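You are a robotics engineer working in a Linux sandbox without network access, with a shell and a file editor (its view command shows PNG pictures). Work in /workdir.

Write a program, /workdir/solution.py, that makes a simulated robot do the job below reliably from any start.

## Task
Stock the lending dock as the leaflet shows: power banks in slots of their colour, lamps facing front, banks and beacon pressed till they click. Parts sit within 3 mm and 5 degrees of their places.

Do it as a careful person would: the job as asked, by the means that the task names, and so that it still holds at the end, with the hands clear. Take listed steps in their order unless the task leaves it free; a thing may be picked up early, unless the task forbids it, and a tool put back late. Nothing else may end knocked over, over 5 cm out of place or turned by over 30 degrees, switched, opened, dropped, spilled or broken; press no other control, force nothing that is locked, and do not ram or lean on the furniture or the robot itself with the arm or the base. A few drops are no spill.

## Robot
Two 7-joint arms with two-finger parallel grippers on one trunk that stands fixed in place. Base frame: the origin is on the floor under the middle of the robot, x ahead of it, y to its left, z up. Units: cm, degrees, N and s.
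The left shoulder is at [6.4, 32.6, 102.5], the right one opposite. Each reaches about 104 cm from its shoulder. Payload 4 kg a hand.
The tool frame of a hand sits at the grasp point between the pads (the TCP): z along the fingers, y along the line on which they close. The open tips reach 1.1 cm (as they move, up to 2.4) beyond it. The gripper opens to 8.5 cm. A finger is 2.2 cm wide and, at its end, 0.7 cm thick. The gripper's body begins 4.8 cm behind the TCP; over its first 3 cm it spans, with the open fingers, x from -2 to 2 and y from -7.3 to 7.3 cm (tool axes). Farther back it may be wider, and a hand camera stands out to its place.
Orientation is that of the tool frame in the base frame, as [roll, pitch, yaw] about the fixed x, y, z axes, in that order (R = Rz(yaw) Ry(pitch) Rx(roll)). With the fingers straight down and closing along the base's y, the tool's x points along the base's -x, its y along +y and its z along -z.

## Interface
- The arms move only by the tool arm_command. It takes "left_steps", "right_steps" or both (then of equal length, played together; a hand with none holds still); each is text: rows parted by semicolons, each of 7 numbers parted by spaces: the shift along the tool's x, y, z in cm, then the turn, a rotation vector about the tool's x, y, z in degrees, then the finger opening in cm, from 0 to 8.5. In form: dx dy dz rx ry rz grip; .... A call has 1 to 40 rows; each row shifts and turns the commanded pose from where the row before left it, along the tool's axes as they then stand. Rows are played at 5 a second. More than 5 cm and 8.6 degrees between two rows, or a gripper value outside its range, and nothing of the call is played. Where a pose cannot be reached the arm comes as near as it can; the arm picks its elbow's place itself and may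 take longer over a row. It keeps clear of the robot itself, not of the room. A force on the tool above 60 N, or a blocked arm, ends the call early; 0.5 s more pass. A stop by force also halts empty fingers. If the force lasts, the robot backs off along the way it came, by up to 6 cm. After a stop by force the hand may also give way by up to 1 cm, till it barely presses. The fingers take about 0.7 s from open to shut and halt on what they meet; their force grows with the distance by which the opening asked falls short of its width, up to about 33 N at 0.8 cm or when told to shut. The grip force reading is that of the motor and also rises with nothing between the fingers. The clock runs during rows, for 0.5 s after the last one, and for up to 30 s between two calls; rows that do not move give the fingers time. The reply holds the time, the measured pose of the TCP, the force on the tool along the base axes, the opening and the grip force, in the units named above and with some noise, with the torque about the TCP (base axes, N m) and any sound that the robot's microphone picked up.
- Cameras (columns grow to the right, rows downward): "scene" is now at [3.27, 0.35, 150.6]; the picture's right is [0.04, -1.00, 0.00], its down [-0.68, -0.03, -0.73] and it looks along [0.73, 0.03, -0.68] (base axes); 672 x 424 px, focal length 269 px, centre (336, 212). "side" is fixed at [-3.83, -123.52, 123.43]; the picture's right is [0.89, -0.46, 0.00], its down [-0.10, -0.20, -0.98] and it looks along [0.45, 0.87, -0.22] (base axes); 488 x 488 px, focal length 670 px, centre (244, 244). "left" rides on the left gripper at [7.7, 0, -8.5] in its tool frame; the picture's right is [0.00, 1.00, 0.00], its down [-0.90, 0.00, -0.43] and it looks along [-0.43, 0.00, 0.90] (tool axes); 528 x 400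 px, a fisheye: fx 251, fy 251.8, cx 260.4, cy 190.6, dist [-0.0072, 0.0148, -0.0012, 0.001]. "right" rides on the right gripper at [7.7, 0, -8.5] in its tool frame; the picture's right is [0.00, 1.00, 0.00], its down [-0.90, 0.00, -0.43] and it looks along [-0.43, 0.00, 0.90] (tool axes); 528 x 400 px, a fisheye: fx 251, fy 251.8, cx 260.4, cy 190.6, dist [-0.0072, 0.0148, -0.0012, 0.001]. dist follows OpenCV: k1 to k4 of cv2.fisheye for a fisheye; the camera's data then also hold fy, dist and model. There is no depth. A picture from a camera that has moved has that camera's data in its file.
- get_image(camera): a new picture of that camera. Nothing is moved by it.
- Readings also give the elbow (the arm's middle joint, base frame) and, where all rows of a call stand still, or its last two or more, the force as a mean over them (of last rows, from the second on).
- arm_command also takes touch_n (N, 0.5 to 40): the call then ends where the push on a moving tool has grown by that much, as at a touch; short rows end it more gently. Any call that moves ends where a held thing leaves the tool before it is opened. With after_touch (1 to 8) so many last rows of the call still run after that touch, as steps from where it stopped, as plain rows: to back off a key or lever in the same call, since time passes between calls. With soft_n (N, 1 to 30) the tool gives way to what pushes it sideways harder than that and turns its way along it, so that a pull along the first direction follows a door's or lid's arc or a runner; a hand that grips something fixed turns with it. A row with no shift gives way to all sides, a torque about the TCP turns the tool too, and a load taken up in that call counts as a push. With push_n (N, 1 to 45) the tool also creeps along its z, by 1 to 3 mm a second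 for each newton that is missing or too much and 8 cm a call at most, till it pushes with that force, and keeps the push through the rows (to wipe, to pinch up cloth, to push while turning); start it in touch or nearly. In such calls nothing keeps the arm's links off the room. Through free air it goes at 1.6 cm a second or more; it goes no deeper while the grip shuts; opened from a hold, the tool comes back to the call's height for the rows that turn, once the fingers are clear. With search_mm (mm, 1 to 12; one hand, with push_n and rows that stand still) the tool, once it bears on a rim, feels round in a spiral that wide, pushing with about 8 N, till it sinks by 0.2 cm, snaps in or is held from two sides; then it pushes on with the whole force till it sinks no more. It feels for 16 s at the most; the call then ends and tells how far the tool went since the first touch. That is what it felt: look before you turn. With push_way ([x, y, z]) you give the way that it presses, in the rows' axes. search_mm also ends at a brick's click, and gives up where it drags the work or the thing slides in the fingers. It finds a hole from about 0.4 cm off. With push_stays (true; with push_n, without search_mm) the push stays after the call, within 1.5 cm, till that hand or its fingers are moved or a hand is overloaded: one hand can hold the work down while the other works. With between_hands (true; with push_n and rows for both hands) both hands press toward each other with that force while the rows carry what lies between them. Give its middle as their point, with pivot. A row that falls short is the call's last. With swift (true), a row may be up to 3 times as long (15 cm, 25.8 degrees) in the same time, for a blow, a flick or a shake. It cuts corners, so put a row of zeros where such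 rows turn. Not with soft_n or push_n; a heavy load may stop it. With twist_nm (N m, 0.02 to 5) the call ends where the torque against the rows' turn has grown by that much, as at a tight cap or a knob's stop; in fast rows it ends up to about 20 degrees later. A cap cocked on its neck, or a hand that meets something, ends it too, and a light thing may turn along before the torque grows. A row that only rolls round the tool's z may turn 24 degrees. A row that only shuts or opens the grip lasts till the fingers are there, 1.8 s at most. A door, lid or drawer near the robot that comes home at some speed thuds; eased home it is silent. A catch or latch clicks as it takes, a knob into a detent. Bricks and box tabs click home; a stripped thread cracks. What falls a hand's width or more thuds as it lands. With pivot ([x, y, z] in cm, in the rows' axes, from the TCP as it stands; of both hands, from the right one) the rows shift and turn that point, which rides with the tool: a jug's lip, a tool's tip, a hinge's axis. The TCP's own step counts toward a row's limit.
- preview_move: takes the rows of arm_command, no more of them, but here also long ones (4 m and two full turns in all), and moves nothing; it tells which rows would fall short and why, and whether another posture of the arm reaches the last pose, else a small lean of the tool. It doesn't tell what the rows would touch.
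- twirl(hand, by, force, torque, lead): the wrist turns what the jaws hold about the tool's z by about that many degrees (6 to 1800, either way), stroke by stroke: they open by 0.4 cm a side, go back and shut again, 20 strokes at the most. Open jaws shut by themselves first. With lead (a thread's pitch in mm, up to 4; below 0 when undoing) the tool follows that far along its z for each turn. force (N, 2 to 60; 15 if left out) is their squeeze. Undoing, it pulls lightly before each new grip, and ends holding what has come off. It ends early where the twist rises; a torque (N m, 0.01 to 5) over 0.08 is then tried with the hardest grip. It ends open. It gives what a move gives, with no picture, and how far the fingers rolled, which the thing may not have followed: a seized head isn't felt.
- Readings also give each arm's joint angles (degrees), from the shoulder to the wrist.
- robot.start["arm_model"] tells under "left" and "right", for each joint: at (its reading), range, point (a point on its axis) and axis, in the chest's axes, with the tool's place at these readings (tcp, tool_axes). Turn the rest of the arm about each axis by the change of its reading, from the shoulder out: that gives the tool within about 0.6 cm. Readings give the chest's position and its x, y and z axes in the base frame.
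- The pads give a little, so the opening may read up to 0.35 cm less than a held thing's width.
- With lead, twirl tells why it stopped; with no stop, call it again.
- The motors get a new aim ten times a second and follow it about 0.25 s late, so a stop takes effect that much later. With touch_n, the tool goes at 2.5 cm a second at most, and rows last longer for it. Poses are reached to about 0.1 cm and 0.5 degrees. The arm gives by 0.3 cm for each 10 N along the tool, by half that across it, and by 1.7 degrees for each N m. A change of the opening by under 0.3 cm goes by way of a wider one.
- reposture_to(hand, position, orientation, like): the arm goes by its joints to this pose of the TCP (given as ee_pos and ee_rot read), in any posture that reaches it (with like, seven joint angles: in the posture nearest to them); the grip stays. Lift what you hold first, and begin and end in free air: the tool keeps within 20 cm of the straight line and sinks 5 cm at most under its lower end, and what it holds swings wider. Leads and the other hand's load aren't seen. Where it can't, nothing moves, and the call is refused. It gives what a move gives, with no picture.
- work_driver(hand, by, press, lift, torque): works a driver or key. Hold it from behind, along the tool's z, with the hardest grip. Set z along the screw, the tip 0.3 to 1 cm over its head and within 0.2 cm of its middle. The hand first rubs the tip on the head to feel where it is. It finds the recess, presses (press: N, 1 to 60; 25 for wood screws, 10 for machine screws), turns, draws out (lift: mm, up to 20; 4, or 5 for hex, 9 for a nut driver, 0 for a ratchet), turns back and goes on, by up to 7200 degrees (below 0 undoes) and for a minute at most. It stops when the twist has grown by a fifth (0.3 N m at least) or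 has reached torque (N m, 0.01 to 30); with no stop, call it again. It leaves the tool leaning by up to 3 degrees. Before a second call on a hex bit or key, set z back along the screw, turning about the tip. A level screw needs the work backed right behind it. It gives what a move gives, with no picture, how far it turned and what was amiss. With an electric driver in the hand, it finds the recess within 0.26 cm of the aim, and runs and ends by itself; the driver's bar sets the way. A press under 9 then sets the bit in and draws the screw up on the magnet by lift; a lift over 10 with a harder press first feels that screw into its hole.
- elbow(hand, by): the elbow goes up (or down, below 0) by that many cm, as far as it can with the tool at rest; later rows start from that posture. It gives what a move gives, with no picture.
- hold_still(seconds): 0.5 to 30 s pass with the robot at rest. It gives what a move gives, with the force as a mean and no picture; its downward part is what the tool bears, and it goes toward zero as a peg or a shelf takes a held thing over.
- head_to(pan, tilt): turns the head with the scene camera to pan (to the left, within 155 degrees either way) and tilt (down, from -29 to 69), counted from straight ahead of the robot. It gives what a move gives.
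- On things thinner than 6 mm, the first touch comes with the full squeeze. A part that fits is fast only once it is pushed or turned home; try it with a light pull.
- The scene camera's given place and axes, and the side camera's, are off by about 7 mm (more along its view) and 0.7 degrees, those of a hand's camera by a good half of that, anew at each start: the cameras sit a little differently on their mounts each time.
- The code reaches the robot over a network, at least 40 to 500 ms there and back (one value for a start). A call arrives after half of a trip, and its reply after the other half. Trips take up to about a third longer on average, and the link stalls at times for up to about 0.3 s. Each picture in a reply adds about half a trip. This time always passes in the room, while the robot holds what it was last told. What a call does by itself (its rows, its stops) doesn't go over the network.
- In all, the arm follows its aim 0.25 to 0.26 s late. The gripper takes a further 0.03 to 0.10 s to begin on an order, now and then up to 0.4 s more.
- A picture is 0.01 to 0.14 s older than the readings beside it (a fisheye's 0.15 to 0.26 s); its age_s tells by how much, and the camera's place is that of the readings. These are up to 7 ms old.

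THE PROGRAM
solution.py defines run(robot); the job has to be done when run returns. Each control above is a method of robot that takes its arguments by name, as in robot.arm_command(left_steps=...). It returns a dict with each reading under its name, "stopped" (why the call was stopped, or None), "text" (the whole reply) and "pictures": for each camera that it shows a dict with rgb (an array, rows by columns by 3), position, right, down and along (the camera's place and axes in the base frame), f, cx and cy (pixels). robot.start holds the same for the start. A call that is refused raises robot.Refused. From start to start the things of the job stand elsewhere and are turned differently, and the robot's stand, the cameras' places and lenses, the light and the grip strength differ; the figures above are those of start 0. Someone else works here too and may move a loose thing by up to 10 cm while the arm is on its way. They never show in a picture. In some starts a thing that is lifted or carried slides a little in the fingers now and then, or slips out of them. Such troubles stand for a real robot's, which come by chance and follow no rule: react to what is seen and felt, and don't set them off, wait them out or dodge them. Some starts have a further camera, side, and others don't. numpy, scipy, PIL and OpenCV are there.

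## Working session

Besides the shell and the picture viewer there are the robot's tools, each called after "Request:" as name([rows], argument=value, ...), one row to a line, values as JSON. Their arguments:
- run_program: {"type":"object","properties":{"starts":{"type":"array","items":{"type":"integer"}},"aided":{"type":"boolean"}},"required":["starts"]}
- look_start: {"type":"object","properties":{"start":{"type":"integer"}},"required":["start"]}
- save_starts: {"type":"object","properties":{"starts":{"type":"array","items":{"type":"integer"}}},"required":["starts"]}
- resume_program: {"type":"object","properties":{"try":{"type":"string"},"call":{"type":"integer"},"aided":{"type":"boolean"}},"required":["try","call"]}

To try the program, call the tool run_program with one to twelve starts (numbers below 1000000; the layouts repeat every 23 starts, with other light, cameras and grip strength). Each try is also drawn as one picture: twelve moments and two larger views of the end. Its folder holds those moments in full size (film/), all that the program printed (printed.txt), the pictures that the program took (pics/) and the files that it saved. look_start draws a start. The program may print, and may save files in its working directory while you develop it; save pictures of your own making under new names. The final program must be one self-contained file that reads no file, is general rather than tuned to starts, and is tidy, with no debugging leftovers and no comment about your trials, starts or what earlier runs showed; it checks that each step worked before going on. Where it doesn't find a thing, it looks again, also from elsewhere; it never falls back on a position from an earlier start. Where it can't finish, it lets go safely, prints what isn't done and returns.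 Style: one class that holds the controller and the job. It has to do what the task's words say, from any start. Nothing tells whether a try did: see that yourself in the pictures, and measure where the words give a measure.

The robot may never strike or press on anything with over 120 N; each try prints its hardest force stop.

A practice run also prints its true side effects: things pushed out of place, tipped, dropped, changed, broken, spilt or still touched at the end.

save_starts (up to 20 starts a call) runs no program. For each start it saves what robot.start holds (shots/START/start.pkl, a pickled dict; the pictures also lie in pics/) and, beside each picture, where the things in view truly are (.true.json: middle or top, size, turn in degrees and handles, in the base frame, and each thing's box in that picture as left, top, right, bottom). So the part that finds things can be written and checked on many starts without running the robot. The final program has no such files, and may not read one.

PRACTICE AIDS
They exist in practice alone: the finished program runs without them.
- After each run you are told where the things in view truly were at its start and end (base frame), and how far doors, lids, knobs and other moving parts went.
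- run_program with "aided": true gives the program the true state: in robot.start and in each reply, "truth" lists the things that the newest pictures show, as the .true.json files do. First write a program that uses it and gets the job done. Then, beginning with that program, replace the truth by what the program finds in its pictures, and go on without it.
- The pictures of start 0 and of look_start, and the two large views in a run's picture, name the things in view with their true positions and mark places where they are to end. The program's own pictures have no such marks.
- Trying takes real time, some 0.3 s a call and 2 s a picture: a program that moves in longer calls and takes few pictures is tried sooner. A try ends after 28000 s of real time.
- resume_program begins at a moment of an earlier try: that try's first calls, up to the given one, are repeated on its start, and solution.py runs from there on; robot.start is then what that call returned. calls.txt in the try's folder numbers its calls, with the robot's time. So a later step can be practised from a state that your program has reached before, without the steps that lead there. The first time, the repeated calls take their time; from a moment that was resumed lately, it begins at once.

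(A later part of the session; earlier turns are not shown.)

Request:
run_program(starts=[6900,6901,6902,6903,6904,6905,6906,6907,6908,6909,6910,6911])

```text
start 6900: the program ran to its end; ended at 480 s after 259 calls; force stops 0; side effects: none; picture: runs/042_start6900/film.png
truly, at the start (base frame, cm): dock sign middle [72.3, 32.5, 80.3], turned -97.0 degrees; red power bank middle [72.2, -20.8, 80.2], turned -83.0 degrees; teal power bank middle [66.5, 33.2, 80.2], turned -97.0 degrees; yellow power bank middle [55.1, 34.6, 80.2], turned 83.0 degrees; yellow power bank middle [77.8, -20.1, 80.2], turned -83.0 degrees; red power bank middle [60.8, 33.9, 80.2], turned -97.0 degrees; teal power bank middle [66.5, -21.5, 80.2], turned 97.0 degrees; ready beacon middle [60.6, -22.2, 78.5], turned -83.0 degrees
truly, at the end (base frame, cm): dock sign middle [71.5, 6.9, 84.2], turned -90.0 degrees; red power bank middle [65.7, 5.0, 80.8], turned -90.0 degrees; teal power bank middle [60.3, 5.0, 80.8], turned -90.0 degrees; yellow power bank middle [65.7, 13.0, 80.8], turned -90.0 degrees; yellow power bank middle [60.3, -3.0, 80.8], turned -90.0 degrees; red power bank middle [60.3, 13.0, 80.8], turned -90.0 degrees; teal power bank middle [65.7, -3.0, 80.8], turned -90.0 degrees; ready beacon middle [71.3, -4.5, 82.3], turned -91.0 degrees; returns rack middle [63.6, 33.6, 75.6], turned -97.0 degrees; returns rack middle [69.3, -21.1, 75.6], turned -83.0 degrees
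The dock is stocked.

start 6901: the program ran to its end; ended at 432 s after 249 calls; force stops 0; side effects: none; picture: runs/042_start6901/film.png
truly, at the start (base frame, cm): dock sign middle [64.6, 16.1, 80.3], turned -108.0 degrees; red power bank middle [57.7, -36.4, 80.2], turned -96.0 degrees; teal power bank middle [59.0, 17.9, 80.2], turned -108.0 degrees; yellow power bank middle [48.1, 21.4, 80.2], turned 72.0 degrees; yellow power bank middle [63.3, -37.0, 80.2], turned -96.0 degrees; red power bank middle [53.6, 19.7, 80.2], turned -108.0 degrees; teal power bank middle [52.0, -35.8, 80.2], turned 84.0 degrees; ready beacon middle [46.1, -35.2, 78.5], turned -96.0 degrees; returns rack middle [54.8, -36.1, 75.6], turned -96.0 degrees; returns rack middle [56.2, 18.8, 75.6], turned -108.0 degrees; lending dock middle [60.5, -10.0, 77.5], turned -90.0 degrees
truly, at the end (base frame, cm): dock sign middle [66.5, -8.0, 84.2], turned -90.0 degrees; red power bank middle [60.7, -10.0, 80.8], turned -90.0 degrees; teal power bank middle [55.3, -10.0, 80.8], turned -90.0 degrees; yellow power bank middle [60.7, -2.0, 80.8], turned -90.0 degrees; yellow power bank middle [55.3, -18.0, 80.8], turned -90.0 degrees; red power bank middle [55.3, -2.0, 80.8], turned -90.0 degrees; teal power bank middle [60.7, -18.0, 80.8], turned -90.0 degrees; ready beacon middle [66.3, -19.5, 82.3], turned -90.0 degrees; returns rack middle [54.8, -36.1, 75.6], turned -96.0 degrees; returns rack middle [56.2, 18.8, 75.6], turned -108.0 degrees
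The dock is stocked.

start 6902: the program ran to its end; ended at 490 s after 259 calls; force stops 0; side effects: none; picture: runs/042_start6902/film.png
truly, at the start (base frame, cm): dock sign middle [77.1, 35.6, 80.3], turned -66.0 degrees; red power bank middle [65.2, -20.3, 80.2], turned -86.0 degrees; teal power bank middle [71.7, 33.2, 80.2], turned -66.0 degrees; yellow power bank middle [61.3, 28.6, 80.2], turned 114.0 degrees; yellow power bank middle [70.8, -19.9, 80.2], turned -86.0 degrees; red power bank middle [66.5, 30.9, 80.2], turned -66.0 degrees; teal power bank middle [59.5, -20.6, 80.2], turned 94.0 degrees; ready beacon middle [53.5, -21.0, 78.5], turned -86.0 degrees; returns rack middle [62.3, -20.4, 75.6], turned -86.0 degrees; lending dock middle [70.5, 5.0, 77.5], turned -90.0 degrees; returns rack middle [69.0, 32.0, 75.6], turned -66.0 degrees
truly, at the end (base frame, cm): dock sign middle [76.5, 6.9, 84.2], turned -90.0 degrees; red power bank middle [70.7, 5.0, 80.8], turned -90.0 degrees; teal power bank middle [65.3, 5.0, 80.8], turned -90.0 degrees; yellow power bank middle [70.7, 13.0, 80.8], turned -90.0 degrees; yellow power bank middle [65.3, -3.0, 80.8], turned -90.0 degrees; red power bank middle [65.3, 13.0, 80.8], turned -90.0 degrees; teal power bank middle [70.7, -3.0, 80.8], turned -90.0 degrees; ready beacon middle [76.3, -4.5, 82.3], turned -90.0 degrees; returns rack middle [69.0, 32.0, 75.6], turned -66.0 degrees; returns rack middle [62.3, -20.4, 75.6], turned -86.0 degrees
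The dock is stocked.

start 6903: the program ran to its end; ended at 447 s after 261 calls; force stops 0; side effects: none; picture: runs/042_start6903/film.png
truly, at the start (base frame, cm): dock sign middle [71.2, 26.3, 80.3], turned -98.0 degrees; red power bank middle [59.5, -23.9, 80.2], turned -106.0 degrees; teal power bank middle [65.3, 27.1, 80.2], turned -98.0 degrees; yellow power bank middle [54.1, 28.6, 80.2], turned 82.0 degrees; yellow power bank middle [64.8, -25.5, 80.2], turned -106.0 degrees; red power bank middle [59.7, 27.8, 80.2], turned -98.0 degrees; teal power bank middle [54.0, -22.3, 80.2], turned 74.0 degrees; ready beacon middle [48.3, -20.6, 78.5], turned -106.0 degrees; returns rack middle [56.7, -23.1, 75.6], turned -106.0 degrees; returns rack middle [62.5, 27.5, 75.6], turned -98.0 degrees; lending dock middle [60.5, 0.0, 77.5], turned -90.0 degrees
truly, at the end (base frame, cm): dock sign middle [66.5, 1.9, 84.2], turned -90.0 degrees; red power bank middle [60.7, 0.0, 80.8], turned -90.0 degrees; teal power bank middle [55.3, 0.0, 80.8], turned -90.0 degrees; yellow power bank middle [60.7, 8.0, 80.8], turned -90.0 degrees; yellow power bank middle [55.3, -8.0, 80.8], turned -90.0 degrees; red power bank middle [55.3, 8.0, 80.8], turned -90.0 degrees; teal power bank middle [60.7, -8.0, 80.8], turned -90.0 degrees; ready beacon middle [66.3, -9.5, 82.3], turned -91.0 degrees; returns rack middle [56.7, -23.1, 75.6], turned -106.0 degrees; returns rack middle [62.5, 27.5, 75.6], turned -98.0 degrees
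The dock is stocked.

start 6904: the program ran to its end; ended at 466 s after 255 calls; force stops 0; side effects: none; picture: runs/042_start6904/film.png
truly, at the start (base frame, cm): dock sign middle [65.4, 36.2, 80.3], turned -112.0 degrees; red power bank middle [62.7, -15.2, 80.2], turned -89.0 degrees; teal power bank middle [59.9, 38.4, 80.2], turned -112.0 degrees; yellow power bank middle [49.4, 42.7, 80.2], turned 68.0 degrees; yellow power bank middle [68.3, -15.1, 80.2], turned -89.0 degrees; red power bank middle [54.7, 40.6, 80.2], turned -112.0 degrees; teal power bank middle [57.0, -15.3, 80.2], turned 91.0 degrees; ready beacon middle [51.0, -15.3, 78.5], turned -89.0 degrees; lending dock middle [55.5, 10.0, 77.5], turned -90.0 degrees; returns rack middle [57.3, 39.5, 75.6], turned -112.0 degrees; returns rack middle [59.8, -15.2, 75.6], turned -89.0 degrees
truly, at the end (base frame, cm): dock sign middle [61.5, 12.0, 84.2], turned -90.0 degrees; red power bank middle [55.7, 10.0, 80.8], turned -90.0 degrees; teal power bank middle [50.3, 10.0, 80.8], turned -91.0 degrees; yellow power bank middle [55.7, 18.0, 80.8], turned -89.0 degrees; yellow power bank middle [50.3, 2.0, 80.8], turned -90.0 degrees; red power bank middle [50.3, 18.0, 80.8], turned -90.0 degrees; teal power bank middle [55.7, 2.0, 80.8], turned -91.0 degrees; ready beacon middle [61.3, 0.5, 82.3], turned -91.0 degrees; returns rack middle [57.3, 39.5, 75.6], turned -112.0 degrees; returns rack middle [59.8, -15.2, 75.6], turned -89.0 degrees; lending dock middle [55.5, 10.0, 77.5], turned -90.0 degrees
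The dock is stocked.

start 6905: the program ran to its end; ended at 476 s after 245 calls; force stops 0; side effects: none; picture: runs/042_start6905/film.png
truly, at the start (base frame, cm): dock sign middle [63.2, 22.5, 80.3], turned -67.0 degrees; red power bank middle [60.8, -33.0, 80.2], turned -98.0 degrees; teal power bank middle [57.7, 20.2, 80.2], turned -67.0 degrees; yellow power bank middle [47.2, 15.8, 80.2], turned 113.0 degrees; yellow power bank middle [66.3, -33.8, 80.2], turned -98.0 degrees; red power bank middle [52.5, 18.0, 80.2], turned -67.0 degrees; teal power bank middle [55.1, -32.1, 80.2], turned 82.0 degrees; ready beacon middle [49.2, -31.3, 78.5], turned -98.0 degrees; returns rack middle [55.1, 19.1, 75.6], turned -67.0 degrees; returns rack middle [57.9, -32.5, 75.6], turned -98.0 degrees; lending dock middle [60.5, -10.0, 77.5], turned -90.0 degrees
truly, at the end (base frame, cm): dock sign middle [66.4, -8.0, 84.2], turned -90.0 degrees; red power bank middle [60.7, -10.0, 80.8], turned -90.0 degrees; teal power bank middle [55.3, -10.0, 80.8], turned -90.0 degrees; yellow power bank middle [60.7, -2.0, 80.8], turned -90.0 degrees; yellow power bank middle [55.3, -18.0, 80.8], turned -91.0 degrees; red power bank middle [55.3, -2.0, 80.8], turned -91.0 degrees; teal power bank middle [60.7, -18.0, 80.8], turned -90.0 degrees; ready beacon middle [66.3, -19.5, 82.3], turned -90.0 degrees; returns rack middle [57.9, -32.5, 75.6], turned -98.0 degrees; returns rack middle [55.1, 19.1, 75.6], turned -67.0 degrees
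The dock is stocked.

start 6906: the program ran to its end; ended at 499 s after 257 calls; force stops 0; side effects: none; picture: runs/042_start6906/film.png
truly, at the start (base frame, cm): dock sign middle [67.9, 21.1, 80.3], turned -64.0 degrees; red power bank middle [63.6, -34.1, 80.2], turned -68.0 degrees; teal power bank middle [62.6, 18.5, 80.2], turned -64.0 degrees; yellow power bank middle [52.4, 13.5, 80.2], turned 116.0 degrees; yellow power bank middle [68.8, -32.0, 80.2], turned -68.0 degrees; red power bank middle [57.5, 16.0, 80.2], turned -64.0 degrees; teal power bank middle [58.3, -36.2, 80.2], turned 112.0 degrees; ready beacon middle [52.8, -38.4, 78.5], turned -68.0 degrees; returns rack middle [60.0, 17.2, 75.6], turned -64.0 degrees; returns rack middle [60.9, -35.2, 75.6], turned -68.0 degrees; lending dock middle [70.5, -10.0, 77.5], turned -90.0 degrees
truly, at the end (base frame, cm): dock sign middle [76.5, -8.0, 84.2], turned -90.0 degrees; red power bank middle [70.7, -10.0, 80.8], turned -90.0 degrees; teal power bank middle [65.3, -10.0, 80.8], turned -90.0 degrees; yellow power bank middle [70.7, -2.0, 80.8], turned -90.0 degrees; yellow power bank middle [65.3, -18.0, 80.8], turned -90.0 degrees; red power bank middle [65.3, -2.0, 80.8], turned -90.0 degrees; teal power bank middle [70.7, -18.0, 80.8], turned -90.0 degrees; ready beacon middle [76.3, -19.5, 82.3], turned -90.0 degrees; returns rack middle [60.9, -35.2, 75.6], turned -68.0 degrees; returns rack middle [60.0, 17.2, 75.6], turned -64.0 degrees
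The dock is stocked.

start 6907: the program ran to its end; ended at 479 s after 259 calls; force stops 0; side effects: none; picture: runs/042_start6907/film.png
truly, at the start (base frame, cm): dock sign middle [69.9, 32.2, 80.3], turned -71.0 degrees; red power bank middle [59.9, -25.1, 80.2], turned -105.0 degrees; teal power bank middle [64.3, 30.3, 80.2], turned -71.0 degrees; yellow power bank middle [53.5, 26.6, 80.2], turned 109.0 degrees; yellow power bank middle [65.3, -26.5, 80.2], turned -105.0 degrees; red power bank middle [58.9, 28.5, 80.2], turned -71.0 degrees; teal power bank middle [54.4, -23.6, 80.2], turned 75.0 degrees; ready beacon middle [48.6, -22.1, 78.5], turned -105.0 degrees; returns rack middle [57.1, -24.3, 75.6], turned -105.0 degrees; lending dock middle [60.5, 0.0, 77.5], turned -90.0 degrees; returns rack middle [61.6, 29.4, 75.6], turned -71.0 degrees
truly, at the end (base frame, cm): dock sign middle [66.3, 2.0, 84.2], turned -90.0 degrees; red power bank middle [60.7, 0.0, 80.8], turned -90.0 degrees; teal power bank middle [55.3, 0.0, 80.8], turned -90.0 degrees; yellow power bank middle [60.7, 8.0, 80.8], turned -90.0 degrees; yellow power bank middle [55.3, -8.0, 80.8], turned -90.0 degrees; red power bank middle [55.3, 8.0, 80.8], turned -90.0 degrees; teal power bank middle [60.7, -8.0, 80.8], turned -90.0 degrees; ready beacon middle [66.3, -9.5, 82.3], turned -90.0 degrees; returns rack middle [57.1, -24.3, 75.6], turned -105.0 degrees; returns rack middle [61.6, 29.4, 75.6], turned -71.0 degrees
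The dock is stocked.

start 6908: the program ran to its end; ended at 456 s after 247 calls; force stops 0; side effects: none; picture: runs/042_start6908/film.png
truly, at the start (base frame, cm): dock sign middle [62.2, 32.1, 80.3], turned -57.0 degrees; red power bank middle [56.8, -25.1, 80.2], turned -74.0 degrees; teal power bank middle [57.2, 28.9, 80.2], turned -57.0 degrees; yellow power bank middle [47.6, 22.7, 80.2], turned 123.0 degrees; yellow power bank middle [62.2, -23.6, 80.2], turned -74.0 degrees; red power bank middle [52.4, 25.8, 80.2], turned -57.0 degrees; teal power bank middle [51.3, -26.6, 80.2], turned 106.0 degrees; ready beacon middle [45.5, -28.2, 78.5], turned -74.0 degrees; returns rack middle [54.0, -25.9, 75.6], turned -74.0 degrees; lending dock middle [55.5, 0.0, 77.5], turned -90.0 degrees; returns rack middle [54.8, 27.3, 75.6], turned -57.0 degrees
truly, at the end (base frame, cm): dock sign middle [61.5, 1.9, 84.2], turned -90.0 degrees; red power bank middle [55.7, 0.0, 80.8], turned -90.0 degrees; teal power bank middle [50.3, 0.0, 80.8], turned -90.0 degrees; yellow power bank middle [55.7, 8.0, 80.8], turned -90.0 degrees; yellow power bank middle [50.3, -8.0, 80.8], turned -90.0 degrees; red power bank middle [50.3, 8.0, 80.8], turned -90.0 degrees; teal power bank middle [55.7, -8.0, 80.8], turned -90.0 degrees; ready beacon middle [61.3, -9.5, 82.3], turned -91.0 degrees; returns rack middle [54.8, 27.3, 75.6], turned -57.0 degrees; returns rack middle [54.0, -25.9, 75.6], turned -74.0 degrees
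The dock is stocked.

start 6909: the program ran to its end; ended at 449 s after 241 calls; force stops 0; side effects: none; picture: runs/042_start6909/film.png
truly, at the start (base frame, cm): dock sign middle [72.2, 11.1, 80.3], turned -107.0 degrees; red power bank middle [63.1, -33.9, 80.2], turned -103.0 degrees; teal power bank middle [66.6, 12.7, 80.2], turned -107.0 degrees; yellow power bank middle [55.7, 16.0, 80.2], turned 73.0 degrees; yellow power bank middle [68.6, -35.2, 80.2], turned -103.0 degrees; red power bank middle [61.1, 14.4, 80.2], turned -107.0 degrees; teal power bank middle [57.6, -32.6, 80.2], turned 77.0 degrees; ready beacon middle [51.8, -31.3, 78.5], turned -103.0 degrees; returns rack middle [63.8, 13.6, 75.6], turned -107.0 degrees; returns rack middle [60.3, -33.3, 75.6], turned -103.0 degrees; lending dock middle [60.5, -10.0, 77.5], turned -90.0 degrees
truly, at the end (base frame, cm): dock sign middle [66.7, -8.0, 84.2], turned -90.0 degrees; red power bank middle [60.7, -10.0, 80.8], turned -90.0 degrees; teal power bank middle [55.3, -10.0, 80.8], turned -90.0 degrees; yellow power bank middle [60.7, -2.0, 80.8], turned -90.0 degrees; yellow power bank middle [55.3, -18.0, 80.8], turned -90.0 degrees; red power bank middle [55.3, -2.0, 80.8], turned -90.0 degrees; teal power bank middle [60.7, -18.0, 80.8], turned -90.0 degrees; ready beacon middle [66.3, -19.5, 82.3], turned -90.0 degrees; returns rack middle [60.3, -33.3, 75.6], turned -103.0 degrees
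The dock is stocked.

start 6910: the program ran to its end; ended at 545 s after 261 calls; force stops 0; side effects: none; picture: runs/042_start6910/film.png
truly, at the start (base frame, cm): dock sign middle [59.6, 25.1, 80.3], turned -99.0 degrees; red power bank middle [64.4, -25.8, 80.2], turned -69.0 degrees; teal power bank middle [53.8, 26.0, 80.2], turned -99.0 degrees; yellow power bank middle [42.5, 27.8, 80.2], turned 81.0 degrees; yellow power bank middle [69.6, -23.8, 80.2], turned -69.0 degrees; red power bank middle [48.1, 26.9, 80.2], turned -99.0 degrees; teal power bank middle [59.1, -27.9, 80.2], turned 111.0 degrees; ready beacon middle [53.5, -30.1, 78.5], turned -69.0 degrees; returns rack middle [50.9, 26.5, 75.6], turned -99.0 degrees; returns rack middle [61.7, -26.9, 75.6], turned -69.0 degrees; lending dock middle [55.5, 0.0, 77.5], turned -90.0 degrees
truly, at the end (base frame, cm): dock sign middle [61.5, 1.9, 84.2], turned -90.0 degrees; red power bank middle [55.7, 0.0, 80.8], turned -90.0 degrees; teal power bank middle [50.3, 0.0, 80.8], turned -90.0 degrees; yellow power bank middle [55.7, 8.0, 80.8], turned -90.0 degrees; yellow power bank middle [50.3, -8.0, 80.8], turned -90.0 degrees; red power bank middle [50.3, 8.0, 80.8], turned -90.0 degrees; teal power bank middle [55.7, -8.0, 80.8], turned -90.0 degrees; ready beacon middle [61.3, -9.5, 82.3], turned -90.0 degrees; returns rack middle [50.9, 26.5, 75.6], turned -99.0 degrees; returns rack middle [61.7, -26.9, 75.6], turned -69.0 degrees
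The dock is stocked.

start 6911: the program ran to its end; ended at 525 s after 247 calls; force stops 0; side effects: none; picture: runs/042_start6911/film.png
truly, at the start (base frame, cm): dock sign middle [65.3, 14.5, 80.3], turned -90.0 degrees; red power bank middle [60.6, -33.3, 80.2], turned -92.0 degrees; teal power bank middle [59.4, 14.5, 80.2], turned -90.0 degrees; yellow power bank middle [48.0, 14.6, 80.2], turned 90.0 degrees; yellow power bank middle [66.1, -33.5, 80.2], turned -92.0 degrees; red power bank middle [53.7, 14.6, 80.2], turned -90.0 degrees; teal power bank middle [54.9, -33.1, 80.2], turned 88.0 degrees; ready beacon middle [48.9, -32.8, 78.5], turned -92.0 degrees; returns rack middle [56.5, 14.5, 75.6], turned -90.0 degrees; lending dock middle [55.5, -10.0, 77.5], turned -90.0 degrees; returns rack middle [57.7, -33.2, 75.6], turned -92.0 degrees
truly, at the end (base frame, cm): dock sign middle [61.5, -8.1, 84.2], turned -90.0 degrees; red power bank middle [55.7, -10.0, 80.8], turned -90.0 degrees; teal power bank middle [50.3, -10.0, 80.8], turned -90.0 degrees; yellow power bank middle [55.7, -2.0, 80.8], turned -90.0 degrees; yellow power bank middle [50.3, -18.0, 80.8], turned -90.0 degrees; red power bank middle [50.3, -2.0, 80.8], turned -90.0 degrees; teal power bank middle [55.7, -18.0, 80.8], turned -90.0 degrees; ready beacon middle [61.3, -19.5, 82.3], turned -89.0 degrees; returns rack middle [57.7, -33.2, 75.6], turned -92.0 degrees; returns rack middle [56.5, 14.5, 75.6], turned -90.0 degrees; lending dock middle [55.5, -10.0, 77.5], turned -90.0 degrees
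The dock is stocked.
```

```bash
cd /workdir && for d in runs/041_* runs/042_*; do echo "== $d: $(tr '\n' '|' < $d/printed.txt)"; done; ls runs/042_start6900; head -5 runs/042_start6900/calls.txt | cut -c1-300; grep -il "thud" runs/04[12]_*/calls.txt
```

```text
== runs/041_start4612: sign: it is not to be seen in its seat|The dock is stocked.|
== runs/041_start4613: teal: it is not in the fingers|The dock is stocked.|
== runs/041_start4614: The dock is stocked.|
== runs/041_start4615: The dock is stocked.|
== runs/041_start4616: The dock is stocked.|
== runs/041_start4617: yellow: it is not where it was|The dock is stocked.|
== runs/041_start4618: The dock is stocked.|
== runs/041_start4619: The dock is stocked.|
== runs/041_start4620: The dock is stocked.|
== runs/041_start4621: sign: it is not to be seen in its seat|The dock is stocked.|
== runs/041_start4622: The dock is stocked.|
== runs/042_start6900: The dock is stocked.|
== runs/042_start6901: The dock is stocked.|
== runs/042_start6902: The dock is stocked.|
== runs/042_start6903: The dock is stocked.|
== runs/042_start6904: The dock is stocked.|
== runs/042_start6905: The dock is stocked.|
== runs/042_start6906: The dock is stocked.|
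== runs/042_start6907: The dock is stocked.|
== runs/042_start6908: The dock is stocked.|
== runs/042_start6909: The dock is stocked.|
== runs/042_start6910: The dock is stocked.|
== runs/042_start6911: The dock is stocked.|
calls.txt
film
film.png
pics
printed.txt
solution.py
1 12.5 s reposture_to
2 16.6 s reposture_to
3 17.9 s head_to
4 18.1 s get_image
5 18.9 s preview_move
```

View /workdir/runs/042_start6910/film.png

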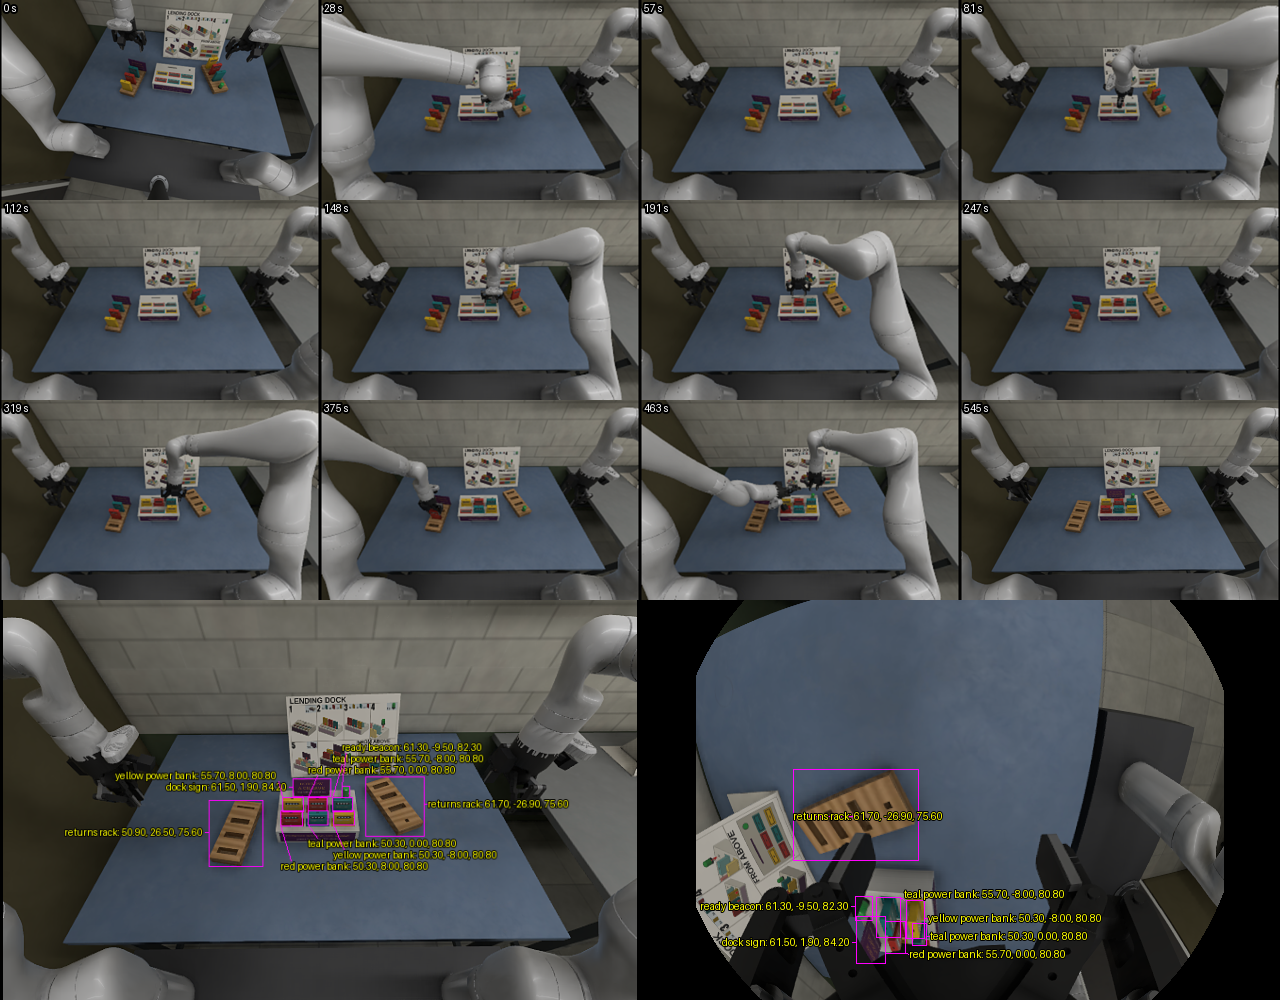

